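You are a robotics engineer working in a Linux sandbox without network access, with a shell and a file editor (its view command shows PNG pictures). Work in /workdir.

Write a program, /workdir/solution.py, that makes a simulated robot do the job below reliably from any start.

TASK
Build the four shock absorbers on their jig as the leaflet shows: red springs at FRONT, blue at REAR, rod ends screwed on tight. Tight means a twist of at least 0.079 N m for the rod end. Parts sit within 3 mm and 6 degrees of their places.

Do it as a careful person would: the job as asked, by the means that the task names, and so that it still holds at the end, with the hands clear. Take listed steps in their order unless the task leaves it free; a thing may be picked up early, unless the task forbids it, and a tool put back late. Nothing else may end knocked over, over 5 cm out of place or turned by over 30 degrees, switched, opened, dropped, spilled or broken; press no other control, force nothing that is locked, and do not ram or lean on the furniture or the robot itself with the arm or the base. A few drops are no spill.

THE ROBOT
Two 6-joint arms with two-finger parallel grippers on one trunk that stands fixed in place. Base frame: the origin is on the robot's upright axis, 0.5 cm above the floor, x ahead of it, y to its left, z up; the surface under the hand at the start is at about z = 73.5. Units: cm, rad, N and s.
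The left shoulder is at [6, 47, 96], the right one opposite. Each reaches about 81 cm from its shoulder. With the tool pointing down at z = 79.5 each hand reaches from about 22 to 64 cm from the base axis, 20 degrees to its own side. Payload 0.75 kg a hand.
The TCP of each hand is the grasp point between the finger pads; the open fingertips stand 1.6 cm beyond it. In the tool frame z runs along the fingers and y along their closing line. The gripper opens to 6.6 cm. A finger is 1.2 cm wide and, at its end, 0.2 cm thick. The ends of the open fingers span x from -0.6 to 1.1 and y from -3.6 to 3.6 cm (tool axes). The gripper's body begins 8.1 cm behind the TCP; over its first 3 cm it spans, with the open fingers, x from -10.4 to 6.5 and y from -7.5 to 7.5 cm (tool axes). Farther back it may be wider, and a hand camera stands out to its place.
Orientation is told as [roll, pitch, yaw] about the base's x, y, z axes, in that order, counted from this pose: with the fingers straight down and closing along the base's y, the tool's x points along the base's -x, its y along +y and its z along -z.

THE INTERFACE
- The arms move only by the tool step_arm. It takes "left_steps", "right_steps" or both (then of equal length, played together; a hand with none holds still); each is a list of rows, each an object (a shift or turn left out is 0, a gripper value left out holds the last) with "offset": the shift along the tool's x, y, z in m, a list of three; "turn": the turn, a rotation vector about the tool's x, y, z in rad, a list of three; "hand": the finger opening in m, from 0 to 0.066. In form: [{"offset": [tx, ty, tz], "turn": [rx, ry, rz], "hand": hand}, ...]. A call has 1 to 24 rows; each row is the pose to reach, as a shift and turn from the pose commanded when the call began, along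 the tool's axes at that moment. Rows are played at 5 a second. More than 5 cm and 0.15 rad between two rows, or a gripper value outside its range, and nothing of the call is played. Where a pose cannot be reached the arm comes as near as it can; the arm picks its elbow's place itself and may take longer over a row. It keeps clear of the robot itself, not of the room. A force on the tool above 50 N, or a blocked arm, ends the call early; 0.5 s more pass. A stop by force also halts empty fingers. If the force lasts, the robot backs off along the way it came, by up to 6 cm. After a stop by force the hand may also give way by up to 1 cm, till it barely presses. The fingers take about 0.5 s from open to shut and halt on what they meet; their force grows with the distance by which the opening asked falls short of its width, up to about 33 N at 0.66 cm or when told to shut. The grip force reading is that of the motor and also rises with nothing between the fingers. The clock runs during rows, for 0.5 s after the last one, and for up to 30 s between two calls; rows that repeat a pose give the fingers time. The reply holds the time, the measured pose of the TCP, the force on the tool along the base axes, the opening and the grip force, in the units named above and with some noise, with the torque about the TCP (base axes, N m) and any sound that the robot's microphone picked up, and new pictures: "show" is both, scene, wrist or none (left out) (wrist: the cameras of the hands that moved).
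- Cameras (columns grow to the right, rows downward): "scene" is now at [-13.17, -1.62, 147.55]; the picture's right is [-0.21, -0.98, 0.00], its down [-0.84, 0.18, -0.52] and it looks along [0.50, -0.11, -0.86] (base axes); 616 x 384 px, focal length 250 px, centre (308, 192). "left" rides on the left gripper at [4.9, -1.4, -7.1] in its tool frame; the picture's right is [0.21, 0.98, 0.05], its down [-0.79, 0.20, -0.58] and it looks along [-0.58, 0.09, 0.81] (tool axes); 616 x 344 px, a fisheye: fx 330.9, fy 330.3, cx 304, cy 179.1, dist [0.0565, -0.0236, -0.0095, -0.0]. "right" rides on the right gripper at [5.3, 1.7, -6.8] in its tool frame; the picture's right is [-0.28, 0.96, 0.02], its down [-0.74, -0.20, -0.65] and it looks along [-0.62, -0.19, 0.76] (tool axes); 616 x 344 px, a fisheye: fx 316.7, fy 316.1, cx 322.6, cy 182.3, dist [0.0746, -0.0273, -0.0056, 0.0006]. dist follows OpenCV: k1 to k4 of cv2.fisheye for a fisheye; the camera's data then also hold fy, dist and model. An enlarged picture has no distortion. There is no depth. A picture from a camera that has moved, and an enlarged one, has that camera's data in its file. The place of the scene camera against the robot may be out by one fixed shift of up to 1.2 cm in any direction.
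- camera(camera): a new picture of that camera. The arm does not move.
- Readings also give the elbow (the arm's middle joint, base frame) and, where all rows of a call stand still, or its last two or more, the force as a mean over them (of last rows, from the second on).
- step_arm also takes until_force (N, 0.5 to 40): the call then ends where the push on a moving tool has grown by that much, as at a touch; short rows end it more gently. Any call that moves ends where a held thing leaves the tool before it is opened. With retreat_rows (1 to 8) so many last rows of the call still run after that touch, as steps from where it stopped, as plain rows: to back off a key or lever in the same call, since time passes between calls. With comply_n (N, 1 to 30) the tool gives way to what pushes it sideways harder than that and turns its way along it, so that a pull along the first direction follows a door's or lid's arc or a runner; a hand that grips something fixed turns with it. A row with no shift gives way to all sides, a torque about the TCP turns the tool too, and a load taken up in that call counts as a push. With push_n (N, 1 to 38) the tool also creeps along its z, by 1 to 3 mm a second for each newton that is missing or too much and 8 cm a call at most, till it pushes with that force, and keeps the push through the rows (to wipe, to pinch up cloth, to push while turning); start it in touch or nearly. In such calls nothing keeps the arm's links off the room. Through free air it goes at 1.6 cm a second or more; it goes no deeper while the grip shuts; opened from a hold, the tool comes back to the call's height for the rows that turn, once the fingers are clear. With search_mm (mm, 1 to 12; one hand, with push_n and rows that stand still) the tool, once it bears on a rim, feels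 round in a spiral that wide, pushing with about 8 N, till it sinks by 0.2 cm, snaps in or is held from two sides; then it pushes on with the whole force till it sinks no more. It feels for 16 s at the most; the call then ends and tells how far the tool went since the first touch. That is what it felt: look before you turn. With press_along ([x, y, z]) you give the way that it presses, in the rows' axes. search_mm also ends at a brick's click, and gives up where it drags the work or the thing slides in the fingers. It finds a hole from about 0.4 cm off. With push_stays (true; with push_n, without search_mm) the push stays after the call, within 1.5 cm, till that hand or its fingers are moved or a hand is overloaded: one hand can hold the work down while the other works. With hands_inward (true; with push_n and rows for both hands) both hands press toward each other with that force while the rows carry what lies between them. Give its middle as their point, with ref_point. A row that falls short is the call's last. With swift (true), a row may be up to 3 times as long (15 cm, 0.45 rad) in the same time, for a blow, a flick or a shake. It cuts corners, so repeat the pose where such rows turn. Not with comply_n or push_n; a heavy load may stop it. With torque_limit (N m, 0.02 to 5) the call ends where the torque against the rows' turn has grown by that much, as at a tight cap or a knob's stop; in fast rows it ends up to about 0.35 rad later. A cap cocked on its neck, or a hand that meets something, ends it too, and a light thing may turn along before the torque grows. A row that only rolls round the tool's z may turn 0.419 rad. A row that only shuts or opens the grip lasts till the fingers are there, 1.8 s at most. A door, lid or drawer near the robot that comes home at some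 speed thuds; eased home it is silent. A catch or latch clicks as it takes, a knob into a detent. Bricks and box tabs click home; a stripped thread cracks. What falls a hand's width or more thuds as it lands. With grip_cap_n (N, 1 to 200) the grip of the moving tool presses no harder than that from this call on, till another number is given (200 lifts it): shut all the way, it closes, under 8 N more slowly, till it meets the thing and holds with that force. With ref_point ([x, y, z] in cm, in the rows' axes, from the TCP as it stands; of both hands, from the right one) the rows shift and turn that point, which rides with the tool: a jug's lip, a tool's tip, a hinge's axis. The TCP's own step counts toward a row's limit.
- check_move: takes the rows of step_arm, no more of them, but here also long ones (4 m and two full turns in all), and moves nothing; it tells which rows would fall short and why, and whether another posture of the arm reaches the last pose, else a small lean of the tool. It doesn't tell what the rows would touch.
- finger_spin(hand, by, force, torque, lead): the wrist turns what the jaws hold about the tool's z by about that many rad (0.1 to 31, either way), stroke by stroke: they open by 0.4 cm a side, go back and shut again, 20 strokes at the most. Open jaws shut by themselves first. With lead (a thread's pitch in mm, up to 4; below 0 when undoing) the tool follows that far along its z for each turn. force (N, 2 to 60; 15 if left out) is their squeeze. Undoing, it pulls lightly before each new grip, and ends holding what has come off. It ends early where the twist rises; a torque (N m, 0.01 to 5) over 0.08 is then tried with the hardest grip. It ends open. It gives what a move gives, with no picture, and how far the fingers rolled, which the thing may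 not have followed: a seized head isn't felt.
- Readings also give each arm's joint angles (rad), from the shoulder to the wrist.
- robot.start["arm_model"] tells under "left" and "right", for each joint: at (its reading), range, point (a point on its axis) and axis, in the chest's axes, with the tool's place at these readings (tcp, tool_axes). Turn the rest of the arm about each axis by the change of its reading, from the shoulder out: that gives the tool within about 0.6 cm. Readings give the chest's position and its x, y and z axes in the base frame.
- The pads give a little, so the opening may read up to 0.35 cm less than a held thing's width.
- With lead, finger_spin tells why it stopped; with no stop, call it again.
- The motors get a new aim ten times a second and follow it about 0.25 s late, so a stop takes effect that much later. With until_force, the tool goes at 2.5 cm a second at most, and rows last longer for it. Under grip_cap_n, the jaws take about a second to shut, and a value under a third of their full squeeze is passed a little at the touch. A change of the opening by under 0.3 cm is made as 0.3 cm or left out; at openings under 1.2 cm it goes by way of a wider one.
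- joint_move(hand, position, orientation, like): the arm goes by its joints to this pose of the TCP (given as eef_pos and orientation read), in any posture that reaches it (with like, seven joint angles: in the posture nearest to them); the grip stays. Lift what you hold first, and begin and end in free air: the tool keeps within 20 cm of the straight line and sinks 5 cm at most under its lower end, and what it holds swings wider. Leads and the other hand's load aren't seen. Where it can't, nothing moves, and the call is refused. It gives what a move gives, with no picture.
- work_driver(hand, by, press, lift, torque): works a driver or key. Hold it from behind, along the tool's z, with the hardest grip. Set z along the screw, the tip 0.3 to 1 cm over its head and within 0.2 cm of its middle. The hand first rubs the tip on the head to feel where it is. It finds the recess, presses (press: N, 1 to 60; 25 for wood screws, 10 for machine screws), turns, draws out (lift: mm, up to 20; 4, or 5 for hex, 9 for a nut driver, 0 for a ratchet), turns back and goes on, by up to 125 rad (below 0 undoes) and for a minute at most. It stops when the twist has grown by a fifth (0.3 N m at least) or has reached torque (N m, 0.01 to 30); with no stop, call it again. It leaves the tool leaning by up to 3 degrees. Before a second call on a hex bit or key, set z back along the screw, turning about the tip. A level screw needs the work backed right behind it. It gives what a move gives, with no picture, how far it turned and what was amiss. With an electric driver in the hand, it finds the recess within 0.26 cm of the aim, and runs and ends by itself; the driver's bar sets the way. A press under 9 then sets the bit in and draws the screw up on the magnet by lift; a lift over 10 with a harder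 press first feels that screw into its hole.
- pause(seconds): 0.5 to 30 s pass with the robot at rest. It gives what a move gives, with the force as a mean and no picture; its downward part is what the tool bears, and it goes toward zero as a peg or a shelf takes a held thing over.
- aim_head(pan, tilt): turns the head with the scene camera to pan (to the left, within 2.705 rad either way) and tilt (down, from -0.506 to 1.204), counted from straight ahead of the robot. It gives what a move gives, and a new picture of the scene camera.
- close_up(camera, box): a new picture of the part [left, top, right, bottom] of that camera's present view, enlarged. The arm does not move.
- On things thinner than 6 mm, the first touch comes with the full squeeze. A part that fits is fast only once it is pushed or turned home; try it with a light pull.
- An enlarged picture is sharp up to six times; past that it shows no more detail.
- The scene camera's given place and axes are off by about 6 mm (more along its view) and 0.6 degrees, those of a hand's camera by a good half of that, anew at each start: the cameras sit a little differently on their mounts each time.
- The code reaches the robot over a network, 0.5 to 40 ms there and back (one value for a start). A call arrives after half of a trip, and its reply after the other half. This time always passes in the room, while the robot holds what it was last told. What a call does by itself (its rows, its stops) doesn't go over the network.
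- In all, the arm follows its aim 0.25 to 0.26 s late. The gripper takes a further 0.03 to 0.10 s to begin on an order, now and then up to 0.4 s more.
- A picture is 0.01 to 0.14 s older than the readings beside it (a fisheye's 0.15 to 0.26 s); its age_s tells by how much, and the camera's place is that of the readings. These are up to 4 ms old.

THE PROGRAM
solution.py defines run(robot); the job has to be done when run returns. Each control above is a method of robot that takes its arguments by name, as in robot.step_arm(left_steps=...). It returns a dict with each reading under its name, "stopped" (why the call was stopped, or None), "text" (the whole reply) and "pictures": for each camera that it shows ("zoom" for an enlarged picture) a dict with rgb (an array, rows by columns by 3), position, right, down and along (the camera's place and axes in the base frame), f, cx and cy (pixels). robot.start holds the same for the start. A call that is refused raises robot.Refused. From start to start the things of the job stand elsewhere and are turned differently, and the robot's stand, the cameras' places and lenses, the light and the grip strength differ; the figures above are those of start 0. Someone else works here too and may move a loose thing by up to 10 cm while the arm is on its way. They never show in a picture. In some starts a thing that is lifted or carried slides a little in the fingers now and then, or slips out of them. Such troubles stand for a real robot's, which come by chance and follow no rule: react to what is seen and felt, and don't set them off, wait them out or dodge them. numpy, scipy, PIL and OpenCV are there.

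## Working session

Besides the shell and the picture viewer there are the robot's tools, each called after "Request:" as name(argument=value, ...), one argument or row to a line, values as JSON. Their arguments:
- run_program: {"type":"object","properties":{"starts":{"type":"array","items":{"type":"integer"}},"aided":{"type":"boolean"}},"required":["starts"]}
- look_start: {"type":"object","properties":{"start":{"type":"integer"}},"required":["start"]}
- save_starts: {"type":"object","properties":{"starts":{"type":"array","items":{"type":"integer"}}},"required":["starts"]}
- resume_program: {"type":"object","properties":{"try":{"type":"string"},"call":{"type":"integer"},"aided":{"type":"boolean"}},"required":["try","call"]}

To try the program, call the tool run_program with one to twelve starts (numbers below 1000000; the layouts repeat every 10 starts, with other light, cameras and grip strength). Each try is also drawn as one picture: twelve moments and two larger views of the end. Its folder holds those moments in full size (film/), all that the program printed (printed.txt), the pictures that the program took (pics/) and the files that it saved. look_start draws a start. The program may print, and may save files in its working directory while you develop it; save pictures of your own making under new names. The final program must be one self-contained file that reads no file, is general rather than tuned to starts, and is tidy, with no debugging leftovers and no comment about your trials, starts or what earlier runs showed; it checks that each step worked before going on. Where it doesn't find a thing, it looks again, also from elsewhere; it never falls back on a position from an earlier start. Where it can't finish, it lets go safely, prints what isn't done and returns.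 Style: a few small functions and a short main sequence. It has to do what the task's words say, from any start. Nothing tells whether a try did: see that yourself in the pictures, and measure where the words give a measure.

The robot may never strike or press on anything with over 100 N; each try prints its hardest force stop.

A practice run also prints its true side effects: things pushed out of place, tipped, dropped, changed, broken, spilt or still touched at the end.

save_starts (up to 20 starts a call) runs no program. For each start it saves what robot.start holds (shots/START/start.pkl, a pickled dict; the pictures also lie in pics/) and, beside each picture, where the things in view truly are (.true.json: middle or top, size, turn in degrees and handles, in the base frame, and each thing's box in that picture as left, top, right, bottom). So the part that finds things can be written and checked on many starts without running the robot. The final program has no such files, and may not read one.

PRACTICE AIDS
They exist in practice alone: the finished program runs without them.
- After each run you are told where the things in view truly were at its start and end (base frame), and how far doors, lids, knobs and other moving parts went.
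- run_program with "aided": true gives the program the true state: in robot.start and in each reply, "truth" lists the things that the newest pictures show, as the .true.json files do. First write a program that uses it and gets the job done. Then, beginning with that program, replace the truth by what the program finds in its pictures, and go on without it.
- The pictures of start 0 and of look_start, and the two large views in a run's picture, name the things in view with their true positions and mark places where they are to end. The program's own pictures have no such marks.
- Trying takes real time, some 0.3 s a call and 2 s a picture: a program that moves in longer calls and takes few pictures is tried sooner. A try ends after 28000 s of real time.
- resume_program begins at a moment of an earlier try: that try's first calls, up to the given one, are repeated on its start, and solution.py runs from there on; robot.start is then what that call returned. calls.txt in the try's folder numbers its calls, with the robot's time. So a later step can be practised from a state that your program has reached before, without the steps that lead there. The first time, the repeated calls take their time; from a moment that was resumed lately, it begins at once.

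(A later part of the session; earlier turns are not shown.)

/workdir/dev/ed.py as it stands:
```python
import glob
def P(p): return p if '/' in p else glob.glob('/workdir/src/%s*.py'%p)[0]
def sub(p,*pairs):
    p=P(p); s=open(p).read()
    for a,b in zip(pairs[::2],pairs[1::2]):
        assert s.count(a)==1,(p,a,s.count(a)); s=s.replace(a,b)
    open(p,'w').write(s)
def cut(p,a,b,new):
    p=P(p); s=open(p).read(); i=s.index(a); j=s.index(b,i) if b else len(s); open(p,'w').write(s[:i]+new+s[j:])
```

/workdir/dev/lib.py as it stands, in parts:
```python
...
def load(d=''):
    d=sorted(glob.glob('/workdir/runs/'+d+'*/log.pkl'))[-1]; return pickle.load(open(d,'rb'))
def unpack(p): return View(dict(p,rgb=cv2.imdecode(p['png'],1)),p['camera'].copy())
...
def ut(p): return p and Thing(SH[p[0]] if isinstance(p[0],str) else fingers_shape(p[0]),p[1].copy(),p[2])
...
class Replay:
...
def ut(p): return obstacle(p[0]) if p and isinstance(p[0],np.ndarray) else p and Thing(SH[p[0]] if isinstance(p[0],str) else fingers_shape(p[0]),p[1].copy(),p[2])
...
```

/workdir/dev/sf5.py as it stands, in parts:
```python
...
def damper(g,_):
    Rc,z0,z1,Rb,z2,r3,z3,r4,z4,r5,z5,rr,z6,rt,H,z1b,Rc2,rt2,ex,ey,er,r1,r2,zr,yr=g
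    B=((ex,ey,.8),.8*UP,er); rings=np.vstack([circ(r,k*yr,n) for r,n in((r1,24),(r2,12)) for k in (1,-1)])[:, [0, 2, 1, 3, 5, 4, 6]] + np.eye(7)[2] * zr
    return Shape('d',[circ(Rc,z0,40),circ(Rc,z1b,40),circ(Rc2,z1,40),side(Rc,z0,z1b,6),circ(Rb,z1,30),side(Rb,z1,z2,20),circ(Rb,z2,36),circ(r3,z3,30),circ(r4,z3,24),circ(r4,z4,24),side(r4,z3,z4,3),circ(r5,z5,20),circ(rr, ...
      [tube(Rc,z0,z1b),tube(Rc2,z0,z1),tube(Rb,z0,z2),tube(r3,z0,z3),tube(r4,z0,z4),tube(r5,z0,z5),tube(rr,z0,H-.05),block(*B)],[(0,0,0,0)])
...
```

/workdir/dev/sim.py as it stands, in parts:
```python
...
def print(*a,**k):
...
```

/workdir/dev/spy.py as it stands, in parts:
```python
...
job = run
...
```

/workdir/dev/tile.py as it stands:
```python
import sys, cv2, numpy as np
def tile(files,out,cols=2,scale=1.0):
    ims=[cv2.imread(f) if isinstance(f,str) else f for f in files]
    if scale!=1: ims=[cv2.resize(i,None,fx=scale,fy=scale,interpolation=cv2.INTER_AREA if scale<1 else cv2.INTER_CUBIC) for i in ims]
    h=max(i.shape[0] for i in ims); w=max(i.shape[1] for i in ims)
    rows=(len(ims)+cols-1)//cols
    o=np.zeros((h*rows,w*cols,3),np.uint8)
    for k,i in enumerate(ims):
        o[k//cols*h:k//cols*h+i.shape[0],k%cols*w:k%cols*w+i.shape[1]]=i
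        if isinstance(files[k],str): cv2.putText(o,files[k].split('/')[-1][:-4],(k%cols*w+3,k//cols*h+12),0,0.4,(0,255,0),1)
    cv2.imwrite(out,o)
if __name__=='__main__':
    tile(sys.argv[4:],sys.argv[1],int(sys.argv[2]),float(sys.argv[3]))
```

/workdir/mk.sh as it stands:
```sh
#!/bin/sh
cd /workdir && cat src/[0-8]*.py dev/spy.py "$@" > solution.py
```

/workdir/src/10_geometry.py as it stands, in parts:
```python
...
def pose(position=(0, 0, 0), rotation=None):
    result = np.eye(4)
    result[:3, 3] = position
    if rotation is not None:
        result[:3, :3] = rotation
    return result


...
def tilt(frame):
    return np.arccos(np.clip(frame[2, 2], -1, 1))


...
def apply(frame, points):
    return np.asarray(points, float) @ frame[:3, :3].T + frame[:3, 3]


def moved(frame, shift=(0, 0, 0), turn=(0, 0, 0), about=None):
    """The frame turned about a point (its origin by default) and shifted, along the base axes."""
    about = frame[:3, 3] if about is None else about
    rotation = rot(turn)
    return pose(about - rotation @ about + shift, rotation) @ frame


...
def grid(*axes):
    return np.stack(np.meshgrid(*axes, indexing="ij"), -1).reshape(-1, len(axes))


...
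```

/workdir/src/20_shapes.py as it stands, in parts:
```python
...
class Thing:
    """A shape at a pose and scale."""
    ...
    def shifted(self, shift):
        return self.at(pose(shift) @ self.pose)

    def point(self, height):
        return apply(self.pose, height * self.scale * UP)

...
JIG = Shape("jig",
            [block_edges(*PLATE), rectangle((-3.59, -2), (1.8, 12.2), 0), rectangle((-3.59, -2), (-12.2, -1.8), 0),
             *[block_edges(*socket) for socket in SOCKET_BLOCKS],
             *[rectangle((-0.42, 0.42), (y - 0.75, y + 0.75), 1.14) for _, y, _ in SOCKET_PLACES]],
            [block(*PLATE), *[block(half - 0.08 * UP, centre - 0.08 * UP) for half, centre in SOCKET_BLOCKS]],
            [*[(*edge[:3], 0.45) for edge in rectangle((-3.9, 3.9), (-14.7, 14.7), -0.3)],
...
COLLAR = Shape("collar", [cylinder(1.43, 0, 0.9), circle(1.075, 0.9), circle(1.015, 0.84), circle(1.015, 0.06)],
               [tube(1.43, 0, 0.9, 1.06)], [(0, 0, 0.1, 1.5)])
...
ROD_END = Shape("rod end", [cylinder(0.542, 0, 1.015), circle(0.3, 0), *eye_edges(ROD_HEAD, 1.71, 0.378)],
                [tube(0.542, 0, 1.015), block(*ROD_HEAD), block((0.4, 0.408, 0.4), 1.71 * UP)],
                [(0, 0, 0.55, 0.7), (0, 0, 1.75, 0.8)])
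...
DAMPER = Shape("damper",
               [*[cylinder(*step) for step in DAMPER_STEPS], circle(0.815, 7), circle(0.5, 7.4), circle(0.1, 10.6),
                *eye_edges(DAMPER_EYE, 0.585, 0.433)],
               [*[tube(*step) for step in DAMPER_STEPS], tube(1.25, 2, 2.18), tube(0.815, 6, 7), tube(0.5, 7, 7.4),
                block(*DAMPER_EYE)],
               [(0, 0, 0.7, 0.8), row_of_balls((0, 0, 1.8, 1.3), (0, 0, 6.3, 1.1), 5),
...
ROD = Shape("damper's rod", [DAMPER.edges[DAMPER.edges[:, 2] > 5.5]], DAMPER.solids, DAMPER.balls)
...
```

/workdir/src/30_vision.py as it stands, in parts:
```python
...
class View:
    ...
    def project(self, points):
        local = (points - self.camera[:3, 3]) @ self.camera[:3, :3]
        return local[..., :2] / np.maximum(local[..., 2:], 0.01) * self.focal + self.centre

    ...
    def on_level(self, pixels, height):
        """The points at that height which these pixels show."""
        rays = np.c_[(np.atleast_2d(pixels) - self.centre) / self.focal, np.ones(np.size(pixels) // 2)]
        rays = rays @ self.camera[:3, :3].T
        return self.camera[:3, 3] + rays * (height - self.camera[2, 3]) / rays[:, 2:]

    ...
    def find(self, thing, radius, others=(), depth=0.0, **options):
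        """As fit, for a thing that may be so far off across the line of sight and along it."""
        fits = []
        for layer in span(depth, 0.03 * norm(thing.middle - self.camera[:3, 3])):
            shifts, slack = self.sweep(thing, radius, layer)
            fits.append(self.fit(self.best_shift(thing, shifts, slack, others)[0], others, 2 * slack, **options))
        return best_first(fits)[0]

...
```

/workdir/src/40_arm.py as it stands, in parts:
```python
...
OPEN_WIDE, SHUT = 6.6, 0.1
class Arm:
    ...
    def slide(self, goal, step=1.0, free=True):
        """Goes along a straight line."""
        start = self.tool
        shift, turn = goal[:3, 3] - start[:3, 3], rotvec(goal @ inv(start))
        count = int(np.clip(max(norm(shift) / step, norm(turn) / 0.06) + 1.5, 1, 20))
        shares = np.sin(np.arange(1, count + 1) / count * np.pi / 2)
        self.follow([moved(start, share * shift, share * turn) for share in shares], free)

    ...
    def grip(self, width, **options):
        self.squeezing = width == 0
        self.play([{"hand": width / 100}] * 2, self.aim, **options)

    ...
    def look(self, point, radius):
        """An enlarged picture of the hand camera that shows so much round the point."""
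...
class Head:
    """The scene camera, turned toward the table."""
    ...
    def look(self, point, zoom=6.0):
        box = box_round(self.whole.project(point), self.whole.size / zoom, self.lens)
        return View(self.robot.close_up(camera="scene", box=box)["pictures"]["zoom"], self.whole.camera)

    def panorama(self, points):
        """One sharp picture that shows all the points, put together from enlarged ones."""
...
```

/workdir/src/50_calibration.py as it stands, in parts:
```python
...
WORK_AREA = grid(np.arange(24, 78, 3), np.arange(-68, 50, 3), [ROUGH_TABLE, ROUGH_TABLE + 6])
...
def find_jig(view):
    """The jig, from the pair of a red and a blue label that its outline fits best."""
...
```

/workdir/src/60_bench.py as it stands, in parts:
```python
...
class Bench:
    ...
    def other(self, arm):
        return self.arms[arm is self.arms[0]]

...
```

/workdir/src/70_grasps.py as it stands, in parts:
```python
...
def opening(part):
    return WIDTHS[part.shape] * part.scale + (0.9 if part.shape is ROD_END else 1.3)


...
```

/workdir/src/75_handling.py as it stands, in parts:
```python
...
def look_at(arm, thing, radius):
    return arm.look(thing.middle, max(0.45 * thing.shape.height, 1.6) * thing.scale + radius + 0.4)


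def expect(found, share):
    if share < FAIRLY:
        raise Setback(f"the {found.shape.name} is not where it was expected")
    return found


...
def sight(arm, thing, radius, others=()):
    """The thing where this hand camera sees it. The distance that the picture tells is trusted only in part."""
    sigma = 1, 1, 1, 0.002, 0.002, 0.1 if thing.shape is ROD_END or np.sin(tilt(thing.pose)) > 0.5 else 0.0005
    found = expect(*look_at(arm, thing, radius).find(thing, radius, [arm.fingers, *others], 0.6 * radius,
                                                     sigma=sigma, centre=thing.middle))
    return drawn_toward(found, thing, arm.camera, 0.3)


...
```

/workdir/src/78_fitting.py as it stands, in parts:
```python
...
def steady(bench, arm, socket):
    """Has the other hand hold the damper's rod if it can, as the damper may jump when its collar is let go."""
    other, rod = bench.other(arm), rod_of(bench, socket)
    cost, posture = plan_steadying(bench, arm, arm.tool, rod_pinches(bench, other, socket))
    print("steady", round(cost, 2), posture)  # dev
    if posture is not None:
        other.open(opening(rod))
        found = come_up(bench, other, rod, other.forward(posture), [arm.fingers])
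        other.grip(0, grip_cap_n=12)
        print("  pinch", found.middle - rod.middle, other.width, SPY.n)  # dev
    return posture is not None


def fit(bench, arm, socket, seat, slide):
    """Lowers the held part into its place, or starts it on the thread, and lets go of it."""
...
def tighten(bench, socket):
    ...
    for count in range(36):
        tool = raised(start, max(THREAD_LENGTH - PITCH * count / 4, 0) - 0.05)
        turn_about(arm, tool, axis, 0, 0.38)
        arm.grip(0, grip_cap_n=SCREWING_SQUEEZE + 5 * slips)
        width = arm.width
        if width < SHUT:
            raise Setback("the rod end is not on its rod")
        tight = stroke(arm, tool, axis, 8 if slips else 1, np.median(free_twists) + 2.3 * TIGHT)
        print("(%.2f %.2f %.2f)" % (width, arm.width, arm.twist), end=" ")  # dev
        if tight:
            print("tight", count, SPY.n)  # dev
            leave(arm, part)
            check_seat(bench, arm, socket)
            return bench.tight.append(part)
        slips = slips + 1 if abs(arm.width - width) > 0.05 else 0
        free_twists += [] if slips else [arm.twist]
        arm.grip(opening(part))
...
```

View /workdir/dev/a.png

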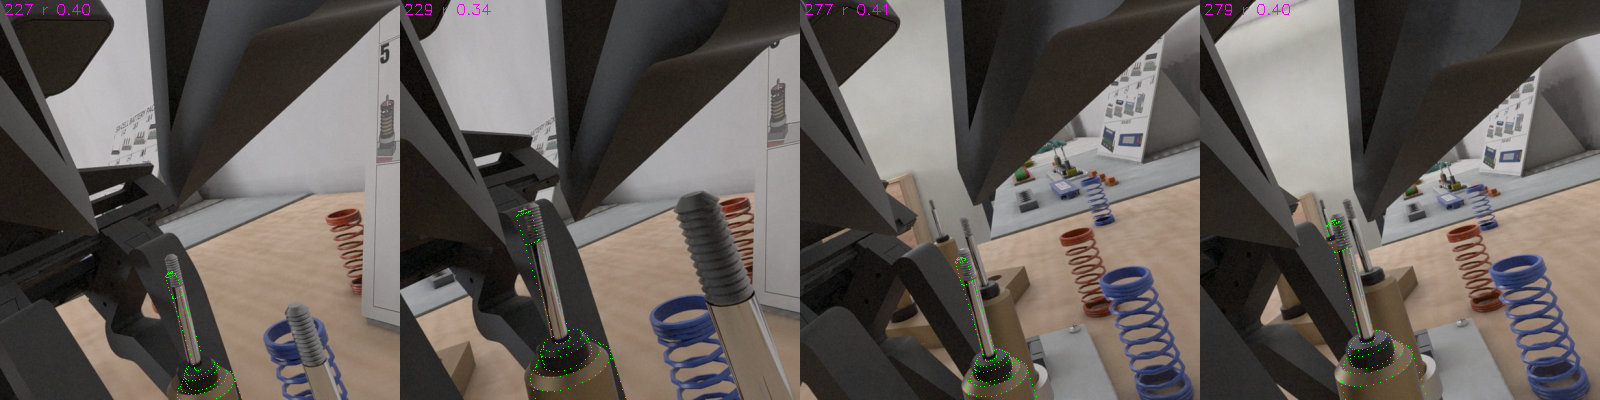

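```bash
cd /workdir/dev; cat > t2.py <<'EOF'
from lib import *
for run in ('048_start19','047_start13','047_start15','048_start10'):
  R,C=load(run)
  for r in R:
    if r['tag']=='find' and r['thing'][0]=="damper's rod":
        v=unpack(r['view']); th=ut(r['thing']); ot=[ut(o) for o in r['others']]; t0=time.time()
        f,s=v.find(th,r['radius'],ot,r['depth'],sigma=(1,1,1,.05,.05,.0005),centre=th.middle)
        g,s2=v.fit(f,ot,16,(1,1,1,.05,.05,.0005),f.middle)
        tr=min((t for t in r['truth'] if t['name']=='damper'),key=lambda t:norm(t['centre']-th.middle),default={})
        print(run,r['call'],'%.2f %.2f %.2f'%(r['share'],s,s2),np.degrees([tilt(f.pose),tilt(g.pose)]).round(),tr.get('tilt'),f.point(9.8)-th.point(9.8),g.point(9.8)-f.point(9.8))
EOF
timeout 300 python3 t2.py
```

```text
048_start19 227 0.40 0.62 0.50 [7. 5.] 5 [ 0.851 -0.349 -0.051] [ 0.721  1.681 -0.545]
048_start19 229 0.34 0.58 0.38 [6. 7.] 5 [-0.343 -1.225  0.6  ] [ 0.349  1.153 -0.193]
048_start19 277 0.41 0.74 0.45 [4. 7.] 4 [ 0.735 -0.062  0.185] [-0.236  1.578 -0.499]
048_start19 279 0.40 0.69 0.55 [4. 5.] 4 [ 0.266 -0.67   0.277] [-0.038  0.181 -0.112]
048_start19 437 0.68 0.67 0.67 [0. 0.] 0 [-0.002 -0.026 -0.06 ] [0.001 0.001 0.003]
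048_start19 439 0.61 0.60 0.59 [0. 0.] 0 [ 0.009 -0.058  0.004] [ 0. -0.  0.]
047_start13 247 0.68 0.69 0.52 [3. 5.] 1 [ 0.296 -0.044 -0.018] [ 0.625  2.124 -1.11 ]
047_start13 249 0.72 0.78 0.43 [2. 2.] 1 [-0.01  -0.121  0.049] [ 0.425  1.634 -0.725]
047_start13 297 0.46 0.65 0.48 [4. 6.] 6 [-0.589  1.08   0.047] [-0.407  1.356 -0.328]
047_start13 299 0.45 0.65 0.65 [4. 4.] 6 [-0.139  0.345 -0.129] [-0.     0.003 -0.001]
047_start15 217 0.49 0.64 0.61 [5. 7.] 5 [0.551 0.57  0.161] [-0.025 -0.17  -0.125]
047_start15 219 0.52 0.67 0.61 [5. 7.] 5 [0.179 0.578 0.263] [-0.025 -0.217 -0.126]
047_start15 267 0.46 0.61 0.48 [3. 7.] 3 [ 0.683 -0.317  0.002] [ 0.883 -2.113 -0.611]
047_start15 269 0.44 0.64 0.60 [3. 3.] 3 [0.05  0.223 0.077] [ 0.103 -0.23  -0.126]
048_start10 272 0.54 0.66 0.65 [3. 3.] 3 [-0.418 -0.506  0.024] [0.    0.002 0.001]
048_start10 274 0.55 0.61 0.57 [3. 3.] 3 [-0.066  0.083  0.067] [-0.034 -0.248 -0.11 ]
048_start10 501 0.61 0.61 0.61 [0. 0.] 0 [-0.084 -0.104  0.04 ] [ 0.    -0.001 -0.   ]
048_start10 503 0.62 0.61 0.54 [1. 1.] 0 [0.01  0.003 0.007] [ 0.038 -0.467 -0.09 ]
```

```bash
cd /workdir/dev; python3 - <<'EOF'
from ed import *
sub('75','''    sigma = 1, 1, 1, 0.002, 0.002, 0.1 if thing.shape is ROD_END or np.sin(tilt(thing.pose)) > 0.5 else 0.0005
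    found = expect(*look_at(arm, thing, radius).find(thing, radius, [arm.fingers, *others], 0.6 * radius,
                                                     sigma=sigma, centre=thing.middle))
''','''    lean = 0.05 if thing.shape is ROD else 0.002
    turn = 0.1 if thing.shape is ROD_END or np.sin(tilt(thing.pose)) > 0.5 else 0.0005
    found = expect(*look_at(arm, thing, radius).find(thing, radius, [arm.fingers, *others], 0.6 * radius,
                                                     sigma=(1, 1, 1, lean, lean, turn), centre=thing.middle))
    if thing.shape is ROD:
        found = thing.shifted(found.point(ROD.height) - thing.point(ROD.height))
''')
EOF
cat > m8.py <<'EOF'
LIMIT=1500; IDLE=200
STEPS = [(DAMPER, 1), (DAMPER, 2), (COLLAR, 1), (COLLAR, 2)]
rng = np.random.default_rng(1)
def state_at(cam, point):
    cam.look(point, 7)
    return [(t['name'][:4], t['centre'], t.get('tilt'), t['yaw']) for t in SPY.truth if norm((t['centre'] - point)[:2]) < 2]
def bring_forward(bench): pass
def fit(bench, arm, socket, seat, slide, _fit=fit):
    global B; B = bench, socket
    return _fit(bench, arm, socket, seat, slide)
def leave(arm, part, distance=4, _leave=leave):
    if part.shape is ROD:
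        bench, socket = B; cam = bench.other(arm); damper = bench.stacks[socket][0]; home = arm.tool
        try:
            for k in range(36):
                before = state_at(cam, damper.point(3)) if k % 3 == 0 else ''
                w = arm.width; arm.grip(opening(part))
                arm.slide(moved(home, np.r_[np.clip(rng.normal(0, .25, 2), -.4, .4), 0]), 2, free=False)
                arm.grip(0, grip_cap_n=12)
                print(k, w, (arm.tool - home)[:3, 3], before, SPY.n)
                if arm.width < SHUT:
                    arm.grip(opening(part))
                    near = state_at(cam, damper.point(3))
                    if not any(t[0] == 'damp' for t in near): print('! gone', socket, k); break
            else: print('! fine', socket, k)
        except Setback as e: print('! stop', k, e)
    _leave(arm, part, distance)
def main(robot):
    job(robot); print('! done')
EOF
cd ..; ./mk.sh dev/m8.py; for r in 040_start44 043_start46 044_start48; do echo == $r; grep -B9 -A14 "^Setback: the .* cannot reach" runs/$r/log.txt | grep -v "^    [a-z^~]*[a-z_.]*[(^~]\|Traceback\|\^" | cut -c1-170 | sed 's/File.*line//' | head -22; done
```

```text
== 040_start44
fetch damper 2.17
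take left damper [60. 43.] 5.6 [46.68 25.78 81.08] off [ 0.17  0.03 -0.07] miss [-0.1  -0.01 -0.01] 2.02 q2 1.28 172
  eye -56.0 0.39 183
  plan left 2 inf 1.03
  hand over 1.07
take right damper [300.  60.] 2.9 [33.57 -3.12 89.58] off [-0.01  0.05 -0.05] miss [0.06 0.03 0.04] 2.02 q2 1.39 199
  plan right 2 0.12 1.03
-- ready damper 2 call 202 t 282
  eye 80.0 0.88 213
Setback: the right arm cannot reach that far
   1976, in persist
   1950, in put_on
   1692, in fit
    mouth = bring(bench, arm, socket, seat)
   1638, in bring
   626, in slide
--
<run_path>.Setback: the right arm cannot reach that far

-- damper 2 try 1 call 213 t 298
  plan right 2 0.33 1.03
-- ready damper 2 call 215 t 302
== 043_start46
  plan left 3 inf 1.03
  hand over 2.77
take right damper [90. 86.] 2.9 [34.4  -3.41 89.31] off [-0.02 -0.02  0.06] miss [ 0.   -0.01 -0.1 ] 1.74 q2 1.31 275
  plan right 3 inf 1.03
  hand over 1.3
take left damper [240.  60.] 5.6 [34.07 -1.84 91.68] off [ 0.08 -0.   -0.17] miss [-0.11  0.01 -0.04] 1.74 q2 1.16 295
  plan left 3 0.26 1.03
-- ready damper 3 call 298 t 359
  eye -76.0 0.86 309
Setback: the left arm cannot reach that far
   1976, in persist
   1950, in put_on
   2078, in fit
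    if seat.shape is not COLLAR: return _fit(bench, arm, socket, seat, slide)
   1692, in fit
    mouth = bring(bench, arm, socket, seat)
   1638, in bring
== 044_start48
fetch damper 1.4
take right damper [217.  63.] 2.9 [45.34 14.71 80.22] off [ 0.33 -0.09 -0.11] miss [ 0.07 -0.06 -0.02] 1.74 q2 0.74 216
  eye -38.0 0.77 225
  plan right 1 0.17 1.03
-- ready damper 1 call 225 t 257
  eye 0.0 0.7 236
    l [-0.16 -0.    1.36] 0.68 0.53 [-0. -0.]    r [-0.12  0.23  1.41] 0.46 0.65 [-0. -0.]  => [-0.13  0.23  1.46] err [ 0.12 -0.16  0.06] 239
    l [-0.08 -0.28  0.16] 0.66 0.49 [0. 0.]    r [-0.06 -0.05  0.26] 0.57 0.63 [0. 0.]  => [-0.05 -0.06  0.26] err [ 0.12 -0.14  0.05] 242
  peck [ 0.14  0.12 -0.16]
Setback: the right arm cannot reach that far
   1976, in persist
   1950, in put_on
   2094, in fit
    if seat.shape is not COLLAR: return _fit(bench, arm, socket, seat, slide)
   1692, in fit
    mouth = bring(bench, arm, socket, seat)
   1645, in bring
    return steer_in(bench, arm, socket, raised(tip, (MOUTH_HEIGHTS[shape] - top) * bench.scale))
--
  eye 85.0 0.47 355
  plan left 3 inf 1.03
  hand over 1.84
```

Request:
run_program(
  starts=[12,16,18,19],
  aided=true,
)

```text
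start 12: the program ran to its end; ended at 16 s after 50 calls; force stops 0; side effects: none; picture: runs/049_start12/film.png
truly, at the start (base frame, cm): damper middle [34.8, 21.8, 80.0], turned -41.0 degrees; preload collar middle [55.4, -16.7, 74.7], turned -168.0 degrees; red coil spring middle [46.7, 13.3, 77.1], turned -40.0 degrees; yellow spring cup middle [38.0, -18.3, 74.9], turned 67.0 degrees; damper middle [40.5, 19.9, 80.0], turned 45.0 degrees; preload collar middle [30.2, -30.5, 74.7], turned -161.0 degrees; red coil spring middle [56.4, -4.1, 77.1], turned 115.0 degrees; yellow spring cup middle [56.6, -21.5, 74.9], turned -149.0 degrees; damper middle [32.9, 16.1, 80.0], turned -117.0 degrees; preload collar middle [52.1, -43.7, 74.7], turned -114.0 degrees; blue coil spring middle [60.9, 24.9, 77.1], turned 83.0 degrees; yellow spring cup middle [67.2, -27.7, 74.9], turned 107.0 degrees; damper middle [38.6, 14.2, 80.0], turned 31.0 degrees; preload collar middle [58.4, -49.0, 74.7], turned 88.0 degrees; blue coil spring middle [53.0, 16.7, 77.1], turned -101.0 degrees; yellow spring cup middle [67.0, -35.5, 74.9], turned 114.0 degrees
truly, at the end (base frame, cm): damper middle [34.8, 21.8, 80.0], turned -41.0 degrees; red coil spring middle [46.7, 13.3, 77.1], turned -40.0 degrees; yellow spring cup middle [38.0, -18.3, 74.9], turned 67.0 degrees; damper middle [40.5, 19.9, 80.0], turned 45.0 degrees; preload collar middle [30.2, -30.5, 74.7], turned -161.0 degrees; red coil spring middle [56.4, -4.1, 77.1], turned 115.0 degrees; yellow spring cup middle [56.6, -21.5, 74.9], turned -149.0 degrees; damper middle [32.9, 16.1, 80.0], turned -117.0 degrees; preload collar middle [52.1, -43.7, 74.7], turned -114.0 degrees; blue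 coil spring middle [60.9, 24.9, 77.1], turned 83.0 degrees; damper middle [38.6, 14.2, 80.0], turned 31.0 degrees; preload collar middle [58.4, -49.0, 74.7], turned 88.0 degrees; blue coil spring middle [53.0, 16.7, 77.1], turned -101.0 degrees; yellow spring cup middle [67.0, -35.5, 74.9], turned 114.0 degrees; rod end middle [39.1, -29.8, 75.4], turned 171.0 degrees; rod end middle [42.7, -28.8, 74.8], turned 120.0 degrees
Setback: the jig is not in view @ 15 
Setback: the jig is not in view @ 34 
Setback: the jig is not in view @ 50 
Not done: nothing is built, as the jig was not found. @ 50 
! done @ 50 
real time 25 cpu 5 sim 15 @ 50

start 16: the program ran to its end; ended at 641 s after 542 calls; force stops 0; side effects: none; picture: runs/049_start16/film.png
truly, at the start (base frame, cm): damper middle [44.5, 31.6, 79.3], turned -21.0 degrees; preload collar middle [61.3, -16.2, 74.1], turned 76.0 degrees; red coil spring middle [59.8, 36.0, 76.4], turned 154.0 degrees; yellow spring cup middle [41.9, -3.5, 74.2], turned -125.0 degrees; damper middle [48.6, 36.0, 79.3], turned -147.0 degrees; preload collar middle [54.5, -30.3, 74.1], turned -11.0 degrees; red coil spring middle [65.4, 21.2, 76.4], turned -118.0 degrees; yellow spring cup middle [60.8, 6.1, 74.2], turned 76.0 degrees; damper middle [48.9, 27.5, 79.3], turned -95.0 degrees; preload collar middle [61.4, -36.6, 74.1], turned 14.0 degrees; blue coil spring middle [66.4, 7.6, 76.4], turned -59.0 degrees; yellow spring cup middle [62.2, -7.4, 74.2], turned 71.0 degrees; damper middle [53.0, 31.8, 79.3], turned 63.0 degrees; preload collar middle [48.3, -40.5, 74.1], turned -66.0 degrees; blue coil spring middle [60.0, 17.2, 76.4], turned -104.0 degrees; yellow spring cup middle [32.7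, -18.7, 74.2], turned 130.0 degrees
truly, at the end (base frame, cm): damper middle [44.5, 31.6, 79.3], turned -21.0 degrees; preload collar middle [61.3, -16.2, 74.1], turned 76.0 degrees; red coil spring middle [59.8, 36.0, 76.4], turned 154.0 degrees; yellow spring cup middle [41.9, -3.5, 74.2], turned -125.0 degrees; damper middle [55.1, -0.6, 79.5], turned -88.0 degrees; preload collar middle [55.1, -0.6, 77.0], turned 65.0 degrees; red coil spring middle [65.4, 21.2, 76.4], turned -118.0 degrees; yellow spring cup middle [60.8, 6.1, 74.2], turned 76.0 degrees; damper middle [48.9, 27.4, 79.3], turned -95.0 degrees; preload collar middle [54.9, 5.9, 77.0], turned -13.0 degrees; blue coil spring middle [66.4, 7.6, 76.4], turned -59.0 degrees; damper middle [54.9, 5.9, 79.5], turned 92.0 degrees; preload collar middle [55.2, -41.1, 74.1], turned -64.0 degrees; blue coil spring middle [60.0, 17.2, 76.4], turned -104.0 degrees; yellow spring cup middle [32.7, -18.7, 74.2], turned 130.0 degrees; rod end middle [41.9, -9.5, 74.2], turned -50.0 degrees
Setback: the collar is not where it was expected @ 176 collar 1 try 0
! fine 1 35 @ 361 ready collar 1
! fine 2 35 @ 530 ready collar 2
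! done @ 541 ready collar 2
real time 522 cpu 70 sim 641 @ 541 ready collar 2

start 18: the program ran to its end; ended at 745 s after 597 calls; force stops 0; side effects: none; picture: runs/049_start18/film.png
truly, at the start (base frame, cm): damper middle [43.0, 20.4, 80.3], turned 40.0 degrees; preload collar middle [62.5, -7.0, 75.0], turned 161.0 degrees; red coil spring middle [69.0, 23.3, 77.3], turned -162.0 degrees; yellow spring cup middle [61.0, -39.8, 75.1], turned 77.0 degrees; damper middle [48.7, 22.5, 80.3], turned -147.0 degrees; preload collar middle [30.8, -16.2, 75.0], turned 91.0 degrees; red coil spring middle [62.1, 24.8, 77.3], turned -94.0 degrees; yellow spring cup middle [57.2, -10.5, 75.1], turned 0.0 degrees; damper middle [45.2, 14.7, 80.3], turned 143.0 degrees; preload collar middle [66.7, -23.5, 75.0], turned 61.0 degrees; blue coil spring middle [60.0, -1.7, 77.3], turned 5.0 degrees; yellow spring cup middle [36.7, -6.7, 75.1], turned 50.0 degrees; damper middle [50.8, 16.8, 80.3], turned -22.0 degrees; preload collar middle [66.7, -37.5, 75.0], turned -46.0 degrees; blue coil spring middle [66.5, 2.3, 77.3], turned -117.0 degrees; yellow spring cup middle [31.5, -5.7, 75.1], turned -26.0 degrees
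truly, at the end (base frame, cm): damper middle [49.4, -10.1, 80.4], turned -95.0 degrees; preload collar middle [62.5, -7.0, 75.0], turned 161.0 degrees; red coil spring middle [69.0, 23.3, 77.3], turned -162.0 degrees; yellow spring cup middle [61.0, -39.8, 75.1], turned 77.0 degrees; damper middle [48.7, 22.5, 80.3], turned -147.0 degrees; preload collar middle [49.9, -3.5, 77.9], turned 86.0 degrees; red coil spring middle [62.1, 24.8, 77.3], turned -94.0 degrees; yellow spring cup middle [57.2, -10.5, 75.1], turned 0.0 degrees; damper middle [49.9, -3.5, 80.4], turned 85.0 degrees; preload collar middle [60.8, -21.1, 75.0], turned 61.0 degrees; blue coil spring middle [60.0, -1.7, 77.3], turned 5.0 degrees; yellow spring cup middle [36.7, -6.7, 75.1], turned 50.0 degrees; damper middle [50.9, 16.8, 80.3], turned -21.0 degrees; preload collar middle [49.4, -10.1, 77.9], turned -4.0 degrees; blue coil spring middle [66.5, 2.3, 77.3], turned -117.0 degrees; yellow spring cup middle [31.5, -5.7, 75.1], turned -26.0 degrees
! fine 1 35 @ 383 ready collar 1
Setback: the collar is not where it was expected @ 391 collar 2 try 0
! fine 2 35 @ 580 ready collar 2
! done @ 590 ready collar 2
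real time 621 cpu 87 sim 745 @ 590 ready collar 2

start 19: the program ran to its end; ended at 624 s after 504 calls; force stops 0; side effects: none; picture: runs/049_start19/film.png
truly, at the start (base frame, cm): damper middle [42.4, 29.2, 79.2], turned -36.0 degrees; preload collar middle [34.5, -35.6, 73.6], turned -155.0 degrees; red coil spring middle [71.8, 17.7, 76.1], turned 79.0 degrees; yellow spring cup middle [39.5, 1.7, 73.8], turned 130.0 degrees; damper middle [48.3, 26.7, 79.2], turned -113.0 degrees; preload collar middle [37.5, -4.7, 73.6], turned -65.0 degrees; red coil spring middle [56.2, 18.1, 76.1], turned -113.0 degrees; yellow spring cup middle [56.8, -42.0, 73.8], turned 103.0 degrees; damper middle [39.9, 23.4, 79.2], turned -6.0 degrees; preload collar middle [60.1, -33.7, 73.6], turned 158.0 degrees; blue coil spring middle [56.8, 6.8, 76.1], turned -19.0 degrees; yellow spring cup middle [57.1, -14.6, 73.8], turned -171.0 degrees; damper middle [45.8, 20.8, 79.2], turned -5.0 degrees; preload collar middle [37.6, -14.1, 73.6], turned -85.0 degrees; blue coil spring middle [62.7, 43.0, 76.1], turned -112.0 degrees; yellow spring cup middle [62.0, -21.5, 73.8], turned 153.0 degrees
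truly, at the end (base frame, cm): damper middle [50.2, 3.4, 79.4], turned -91.0 degrees; preload collar middle [34.5, -35.6, 73.6], turned -155.0 degrees; red coil spring middle [71.8, 17.7, 76.1], turned 79.0 degrees; yellow spring cup middle [39.5, 1.7, 73.8], turned 130.0 degrees; damper middle [50.1, -3.5, 79.4], turned -91.0 degrees; preload collar middle [50.1, -3.5, 76.7], turned -85.0 degrees; red coil spring middle [56.2, 18.1, 76.1], turned -113.0 degrees; yellow spring cup middle [56.8, -42.0, 73.8], turned 103.0 degrees; damper middle [39.9, 23.3, 79.2], turned -7.0 degrees; preload collar middle [60.1, -33.7, 73.6], turned 158.0 degrees; blue coil spring middle [56.8, 6.8, 76.1], turned -19.0 degrees; yellow spring cup middle [57.1, -14.6, 73.8], turned -171.0 degrees; damper middle [45.8, 20.8, 79.2], turned -5.0 degrees; preload collar middle [50.2, 3.4, 76.7], turned -70.0 degrees; blue coil spring middle [62.7, 43.0, 76.1], turned -112.0 degrees; yellow spring cup middle [62.0, -21.5, 73.8], turned 153.0 degrees
! fine 1 35 @ 329 ready collar 1
! fine 2 35 @ 493 ready collar 2
! done @ 504 ready collar 2
real time 492 cpu 68 sim 624 @ 504 ready collar 2
```

```bash
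cd /workdir/dev; grep -n "def find_jig" -B22 -A32 ../src/5*.py | cut -d- -f3- | cut -c1-140; cat > t3.py <<'EOF'
from lib import *
r=Replay('049_start12'); h=Head(r,0); v=h.panorama(WORK_AREA); print(v.size)
u=v.project(np.array([47.8,-8.7,75])).astype(int); cv2.imwrite('a.png',v.rgb[u[1]-250:u[1]+250,u[0]-450:u[0]+450,::-1])
EOF
timeout 100 python3 t3.py
```

```text
def parked(arm):
    return arm.inverse(pose(arm.shoulder + (17, 20 * arm.outward, 8), leaning(np.pi + 0.85 * arm.outward, 0)))


def calibrate_mount(arm):
    """Shifts the hand camera to where it sees its own fingers."""
    view = arm.look(arm.fingers.point(0.5), 6)
    fingers, share = view.find(arm.fingers, 0.9, depth=0.7, sigma=(1, 1, 1, 0.002, 0.002, 0.002))
    return share, inv(fingers.pose) @ view.camera


def coloured(view):
    """Masks of what is red and what is blue."""
    red, green, blue = np.moveaxis(cv2.GaussianBlur(view.rgb, (0, 0), 1).astype(np.float32) + 3, 2, 0)
    return (red > 1.6 * green) & (red * blue > 1.3 * green ** 2), blue > 1.3 * red


def closed(mask, size):
    return cv2.morphologyEx(mask.astype(np.uint8), cv2.MORPH_CLOSE, np.ones((size, size)))


../src/50_calibration.py:42:def find_jig(view):
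    """The jig, from the pair of a red and a blue label that its outline fits best."""
    labels, found = [], []
    for mask in coloured(view):
        _, _, stats, middles = cv2.connectedComponentsWithStats(closed(mask, 21))
        areas = stats[:, cv2.CC_STAT_AREA]
        labels.append(view.on_level(middles[(areas > 900) & (areas < 7000)], ROUGH_TABLE + PLATE_THICKNESS))
    for front, rear in itertools.product(*labels):
        scale, axes = norm(front - rear) / 14, rot_z(heading(front - rear) - np.pi / 2)
        if 0.82 < scale < 1.25:
            jig = Thing(JIG, pose((front + rear) / 2 + 2.8 * scale * axes[:, 0], axes), scale)
            found.append(view.find(jig, 1.5, depth=3, sigma=(3, 3, 3, 0.004, 0.004, 0.1)))
    jig, share = max(found, key=lambda fit: fit[1], default=(None, 0))
    if share < 0.5:
        raise Setback("the jig is not in view")
    return jig


def sight_jig(arm, jig):
    """Postures of the arm, each with the pose of its camera against the jig."""
    mounts, sightings = [calibrate_mount(arm)], []
    for turn, elevation, distance in ((0.1, 0.75, 42), (0.9, 0.7, 44), (0.5, 0.9, 36), (-0.4, 0.8, 40),
                                      (1.5, 0.95, 35), (0.5, 0.55, 38), (1.1, 0.95, 33), (-0.15, 0.9, 37),
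                                      (1.4, 0.7, 44), (0.45, 0.7, 46), (1.0, 0.9, 38), (0.2, 0.9, 40)):
        posture = arm.inverse(viewpoint(arm, jig.middle, np.pi - turn * arm.outward, elevation, distance))
        if posture is None or len(sightings) == 6:
            continue
        arm.jump(posture)
        arm.rest()
        if len(mounts) < 3:
            mounts.append(calibrate_mount(arm))
            arm.mount = max(mounts, key=lambda fit: fit[0])[1]
        view = arm.look(jig.middle, 20)
[2464 1152]
```

View /workdir/dev/a.png

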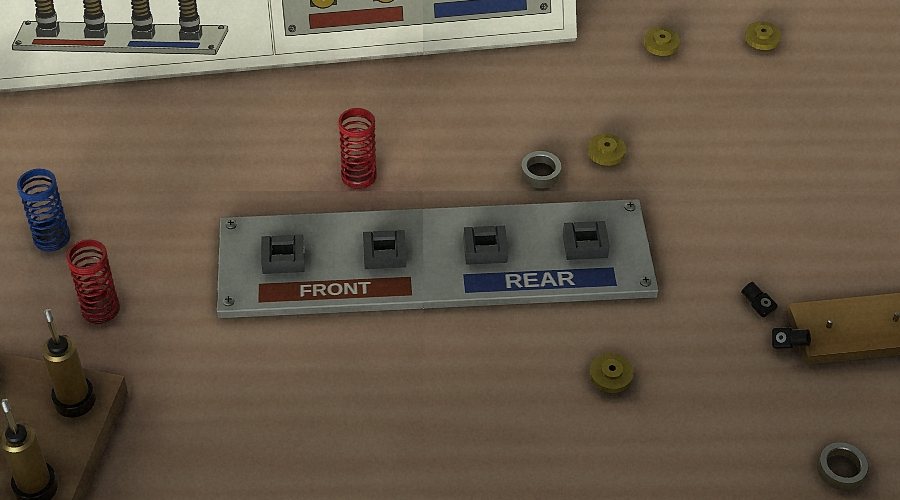

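```bash
cd /workdir; cat src/55_survey.py; head -9 src/50_calibration.py; ls runs | sed 's/.*_start//' | sort -n | uniq | tr '\n' ' '
```

```text
# ---------------------------------------------------------------- finding the parts

COUNTS = {DAMPER: 4, RED_SPRING: 2, BLUE_SPRING: 2, CUP: 4, COLLAR: 4, ROD_END: 4}
LEAST_SCORES = {DAMPER: 0.76, RED_SPRING: 0.72, BLUE_SPRING: 0.72, CUP: 0.98, COLLAR: 0.92, ROD_END: 0.82}
# The tilts and rolls at which the parts usually rest, and those at which they may after a fall.
UPRIGHT, LYING = (0, 0), (np.pi / 2, 0)
USUAL_RESTS = dict.fromkeys(COUNTS, [UPRIGHT]) | {CUP: [UPRIGHT, (np.pi, 0)], ROD_END: [UPRIGHT, (1.71, 0), (1.5, 1.57)]}
FALLEN_RESTS = dict.fromkeys(COUNTS, [LYING]) | {DAMPER: [(1.63, 0)], ROD_END: [(1.2, 0), (2.2, 0), (1.6, 0.8), (1.6, -0.8)]}
LEANING_RESTS = grid([0.4, 0.8, 1.1, 1.4, 1.7, 2.0, 2.3, 2.7], np.arange(6) * np.pi / 6)
TABLE_MAP = np.arange(18, 90, 0.5), np.arange(-78, 58, 0.5)


class Colours:
    """Masks, at half size, of where a picture has the colour of each kind of part, judged against the table."""

    def __init__(self, view):
        self.view = view
        small = cv2.pyrDown(view.rgb)
        table = cv2.medianBlur(np.pad(small[::8, ::8], ((20, 20), (20, 20), (0, 0)), "reflect"), 41)[20:-20, 20:-20]
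        self.yellowness = np.log((small[..., 0] + 2.0) / (small[..., 2] + 2.0))
        tint = np.log((small + 2.0) / (cv2.resize(table, small.shape[1::-1]) + 2.0))
        red, green, blue = np.moveaxis(tint, 2, 0)
        yellow = closed((red - blue > 0.25) & (green - blue > 0.15), 7)
        dark = closed((green < -0.4) & (2 * red - blue < -0.8) & (blue - red < 1), 7)
        _, labels, stats, _ = cv2.connectedComponentsWithStats(dark)
        pixel = 2 * norm(view.on_level(view.size / 2, ROUGH_TABLE) - view.camera[:3, 3]) / view.focal
        self.masks = {DAMPER: yellow, CUP: yellow,
                      RED_SPRING: closed((red - green > 0.35) & (red + blue - 2 * green > 0.2), 15),
                      BLUE_SPRING: closed((blue - red > 0.75) & (blue > -0.3), 15),
                      COLLAR: closed((blue - red > 0.1) & (blue > -0.4), 17),
                      ROD_END: dark * (stats[labels, cv2.CC_STAT_AREA] * pixel ** 2 < 17)}
        self.rough = closed(cv2.morphologyEx(tint, cv2.MORPH_GRADIENT, np.ones((3, 3))).max(2) > 0.2, 9)

    def sample(self, image, points):
        columns, rows = np.clip(self.view.project(points) // 2, 0, np.array(image.shape[::-1]) - 1).astype(int).T
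        return image[rows, columns]

    def cover(self, things, margin=0):
        """The mask of what the things cover."""
        mask = np.zeros_like(self.rough)
        for thing in things:
            hull = cv2.convexHull(np.round(self.view.project(self.view.outline(thing)[0]) / 2).astype(np.int32))
            cv2.polylines(cv2.fillConvexPoly(mask, hull, 1), [hull], True, 1, 2 * margin + 1)
        return mask

    def spots(self, shape, known):
        """Pixels all over the unexplained patches of the part's colour, from the likeliest on."""
        mask = cv2.pyrDown((self.masks[shape] > self.cover(known, 1)).astype(np.float32))
        response = (mask > 0.5) * (1 + cv2.GaussianBlur(mask, (0, 0), 2.5) - cv2.GaussianBlur(mask, (0, 0), 6))
        for _ in range(400):
            _, best, _, pixel = cv2.minMaxLoc(response)
            if best > 0:
                cv2.circle(response, pixel, int(4 + shape.height), 0, -1)
                yield 4 * np.array(pixel)

    def score(self, part, share):
        """The share of its outline that is seen, and half as much for a patch of its colour that has this outline."""
        mask, inside = self.masks[part.shape], self.cover([part])
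        patch = mask & self.cover([part], 10)
        return share + 0.5 * cv2.countNonZero(patch & inside) / (cv2.countNonZero(patch | inside) + 1)


def resting_poses(shape, rests):
    """The ways in which the shape can rest on the level 0."""
    for angle, roll in rests:
        axes = rot([angle, 0, 0]) @ rot_z(roll)
        across = np.sqrt(1.0001 - (shape.edges[:, 3:6] @ axes[2]) ** 2)
        lowest = np.min(shape.edges[:, :3] @ axes[2] - np.abs(shape.edges[:, 6]) * across)
        if shape is DAMPER and not angle:
            lowest -= STAND_FLOOR
        for turn in AZIMUTHS if np.sin(angle) > 0.1 else AZIMUTHS[:12 if shape is ROD_END else 1]:
            yield pose(-lowest * UP, rot_z(turn) @ axes)


def refine(colours, part, known):
    """The resting part fitted to the picture, and its score."""
    near = [thing for thing in known if norm(thing.middle - part.middle) < 10]
    part, _ = colours.view.best_shift(part, grid(span(0.5, 0.07), span(0.35, 0.07), [0]), 1, near)
    part, share = colours.view.fit(part, near, 2, (0.3, 0.3, 0.01, 0.005, 0.005, 0.1), part.middle)
    return part, colours.score(part, share)


def guesses_at(bench, view, shape, pixel, frames):
    """The part near the pixel in each of the resting poses, with how well it meets the picture's edges."""
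    floor, across = bench.floor(view.on_level(pixel, bench.table + 1.6)[0]), span(0.9 + 0.25 * shape.height, 0.13)
    shifts, guesses = grid(across, across, [0]), []
    for frame in frames:
        part = Thing(shape, pose(frame[:3, 3] * bench.scale + floor * UP, frame[:3, :3]), bench.scale)
        part = part.shifted(view.on_level(pixel, part.middle[2])[0] - part.middle)
        slack = max(2, int(0.13 * view.focal / norm(part.middle - view.camera[:3, 3])))
        guesses.append(view.best_shift(part, shifts, slack))
    return guesses


def distinct(found, known, least):
    """The finds with at least that score, the best first, that keep out of each other and of the known parts."""
    parts = []
    for part, score in best_first(found):
        if score > least and all(gap(part.balls, other.balls) > -0.7 for other in known + parts):
            parts.append(part)
    return parts


def search(bench, colours, shape, rests):
    """Adds the missing parts of this shape that the picture shows to the loose ones."""
    view, frames, known, found = colours.view, list(resting_poses(shape, rests)), bench.parts(), []
    sockets = [Thing(SOCKET, bench.jig.pose @ pose(place * bench.scale), bench.scale) for place in SOCKET_PLACES]
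    pixels = [pixel for pixel in colours.spots(shape, known + sockets)
              if bench.on_top(view.on_level(pixel, bench.table + 2)[0])]
    for pixel in pixels[:25 + 100 // len(frames)]:
        guesses = best_first(guesses_at(bench, view, shape, pixel, frames))[:5]
        found += [refine(colours, part, known) for part, _ in guesses]
        if len(distinct(found, known, LEAST_SCORES[shape] + 0.12)) >= bench.missing(shape):
            break
    SCORES.extend((p, dict(found)[p]) for p in distinct(found, known, 0))  # dev
    bench.loose += distinct(found, known, LEAST_SCORES[shape])[:bench.missing(shape)]


def find_strip(bench, view):
    places = np.array([place for place in grid(*TABLE_MAP, [bench.table]) if bench.on_top(place)])
    strips = [Thing(STRIP, pose(places.mean(0), rot_z(turn)), bench.scale) for turn in np.arange(0, np.pi, 0.07)]
    guesses = [view.best_shift(strip, places - places.mean(0), 5, (), 40) for strip in strips]
    fits = [view.find(strip, 1, sigma=(1, 1, 1, 0.001, 0.001, 0.1)) for strip, _ in best_first(guesses)[:8]]
    strip, share = best_first(fits)[0]
    strip = strip.at(pose(view.on_level(view.project(strip.point(0)), bench.table)[0], strip.pose[:3, :3]))
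    print("strip", strip.pose[:3, 3], np.array([f[1] for f in fits]))  # dev
    return [strip] if share > 0.45 else []


def table_top(bench, colours):
    """A map of the table as far as it shows: its wood is more yellow than the leaflets and the jig's plate."""
    yellowness = colours.sample(colours.yellowness, grid(*TABLE_MAP, [bench.table])).reshape(len(TABLE_MAP[0]), -1)
    plate = colours.sample(colours.yellowness, apply(bench.jig.pose, grid([2.8], span(12, 1), [0])))
    wood = yellowness > (np.median(plate) + np.median(yellowness[10:90, 60:200])) / 2
    outlines, _ = cv2.findContours(1 - closed(~wood, 3), cv2.RETR_EXTERNAL, cv2.CHAIN_APPROX_SIMPLE)
    top = cv2.fillPoly(np.zeros(wood.shape, np.uint8), [max(outlines, key=cv2.contourArea)], 1)
    return binary_fill_holes(closed(top, 11))


def leaflets(bench):
    """Balls along the boards that lean back from where the table's far side is hidden."""
    ends = TABLE_MAP[0][len(bench.top) - 1 - bench.top[::-1].argmax(0)]
    inner = [i for i in range(3, len(ends) - 3) if 58 < ends[i] < 84 and np.ptp(ends[i - 3:i + 4]) < 3]
    return obstacle([(ends[i] + 2 + 0.5 * height, TABLE_MAP[1][i], bench.table + height, 1.8)
                     for i in inner if i % 4 == 0 or i - 1 not in inner or i + 1 not in inner
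                     for height in range(1, 30, 3)])


def clutter(bench, colours):
    """Balls on all else that lies on the table."""
    rough = colours.rough > colours.cover([bench.jig, *bench.strips, *bench.parts()], 7)
    rough = cv2.dilate(1 - closed(~rough, 2), np.ones((9, 9)))
    points = grid(TABLE_MAP[0][::3], TABLE_MAP[1][::3], [bench.table + 0.9])
    found = (colours.sample(rough, points) > 0) & binary_erosion(bench.top, iterations=4)[::3, ::3].ravel()
    return obstacle([(*point, 1.1) for point in points[found]])


def survey(bench, view):
    """Checks the known loose parts in the overview and looks for the missing ones."""
    colours = Colours(view)
    if bench.top is None:
        bench.top = table_top(bench, colours)
        bench.fixtures.append(leaflets(bench))
    if not any(view.fit(strip, reach=2)[1] > 0.45 for strip in bench.strips):
        bench.strips = find_strip(bench, view)
    bench.loose = [part for part in bench.loose if refine(colours, part, bench.parts([part]))[1] > LEAST_SCORES[part.shape]]
    for shape, rests in (*USUAL_RESTS.items(), *FALLEN_RESTS.items()):
        if bench.missing(shape):
            search(bench, colours, shape, rests)
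    bench.clutter = clutter(bench, colours)


SCORES = []  # dev
# ---------------------------------------------------------------- calibration

ROUGH_TABLE = 74.0
WORK_AREA = grid(np.arange(24, 78, 3), np.arange(-68, 50, 3), [ROUGH_TABLE, ROUGH_TABLE + 6])
SIGHT_ANGLE = 0.4
# How far the six joints, the shoulder's place and the hand camera's axes are apt to be off.
ERROR_SIZES = [0.02, 0.007, 0.007, 0.1, 0.1, 0.1] + [1.0] * 3 + [0.006] * 3


0 1 2 3 4 5 6 7 8 9 10 11 12 13 15 16 18 19 41 42 44 45 46 47 48 49 51 
```

```bash
cd /workdir/dev; cat > t3.py <<'EOF'
from lib import *
import os
seen={}
for d in sorted(glob.glob('/workdir/runs/*'),reverse=True):
    s=int(d.split('start')[-1]); n=os.path.basename(d)
    if s in seen or n<'025': continue
    try: v=Head(Replay(n),0).panorama(WORK_AREA)
    except Exception as e: continue
    seen[s]=n
    try: jig=find_jig(v)
    except Setback: jig=Thing(JIG,pose(v.on_level([1,1],74.6)[0]),.93); jig=find_jig(Head(Replay(seen[42]),0).panorama(WORK_AREA)); jig=v.find(jig,3,depth=3,sigma=(3,3,3,.004,.004,.1))[0]
    small=cv2.pyrDown(v.rgb); table = cv2.medianBlur(np.pad(small[::8, ::8], ((20, 20), (20, 20), (0, 0)), "reflect"), 41)[20:-20, 20:-20]
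    tint = np.log((small + 2.0) / (cv2.resize(table, small.shape[1::-1]) + 2.0)); out=[]
    for sg in (1,-1):
        u=(v.project(apply(jig.pose,grid([-2.6,-2.8,-3],sg*np.array([2.5,3,3.5,10.5,11,11.5]),[0])*jig.scale))/2).astype(int); out.append(np.median(tint[u[:,1],u[:,0]],0))
    (r,g,b),(r2,g2,b2)=out
    print(s,'%.2f %.2f | %.2f %.2f'%(r-g,r+b-2*g,b2-r2,b2),end=' ;  ')
EOF
timeout 500 python3 t3.py
```

```text
19 0.63 0.66 | 1.42 -0.05 ;  18 0.61 0.98 | 1.25 0.18 ;  16 0.82 0.40 | 1.37 0.13 ;  Traceback (most recent call last):
  File "/workdir/dev/t3.py", line 10, in <module>
    try: jig=find_jig(v)
             ~~~~~~~~^^^
  File "/workdir/src/50_calibration.py", line 56, in find_jig
    raise Setback("the jig is not in view")
lib.Setback: the jig is not in view

During handling of the above exception, another exception occurred:

Traceback (most recent call last):
  File "/workdir/dev/t3.py", line 11, in <module>
    except Setback: jig=Thing(JIG,pose(v.on_level([1,1],74.6)[0]),.93); jig=find_jig(Head(Replay(seen[42]),0).panorama(WORK_AREA)); jig=v.find(jig,3,depth=3,sigma=(3,3,3,.004,.004,.1))[0]
                                                                                                 ~~~~^^^^
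KeyError: 42
```

```bash
cd /workdir/dev; sed -i "s/seen\[42\]/'036_start42'/" t3.py; timeout 500 python3 t3.py
```

```text
19 0.63 0.66 | 1.42 -0.05 ;  18 0.61 0.98 | 1.25 0.18 ;  16 0.82 0.40 | 1.37 0.13 ;  12 0.52 0.27 | 1.14 -0.13 ;  15 0.44 0.37 | 1.13 0.06 ;  13 0.59 0.95 | 1.28 0.27 ;  10 0.80 1.15 | 1.37 0.03 ;  49 0.71 0.64 | 1.31 0.19 ;  48 0.47 0.40 | 1.20 -0.08 ;  46 0.93 0.98 | 1.37 0.12 ;  41 0.74 0.65 | 1.43 0.04 ;  51 0.68 1.04 | 1.25 -0.01 ;  44 0.60 0.81 | 1.43 0.07 ;  3 0.83 1.21 | 1.57 0.21 ;  47 0.78 1.19 | 1.25 0.17 ;  42 0.71 0.92 | 1.17 -0.09 ;  45 0.84 0.73 | 1.33 0.11 ;  0 0.64 0.80 | 1.21 0.06 ;  5 0.96 1.19 | 1.54 0.31 ;  9 0.70 0.58 | 1.26 0.02 ;  
```

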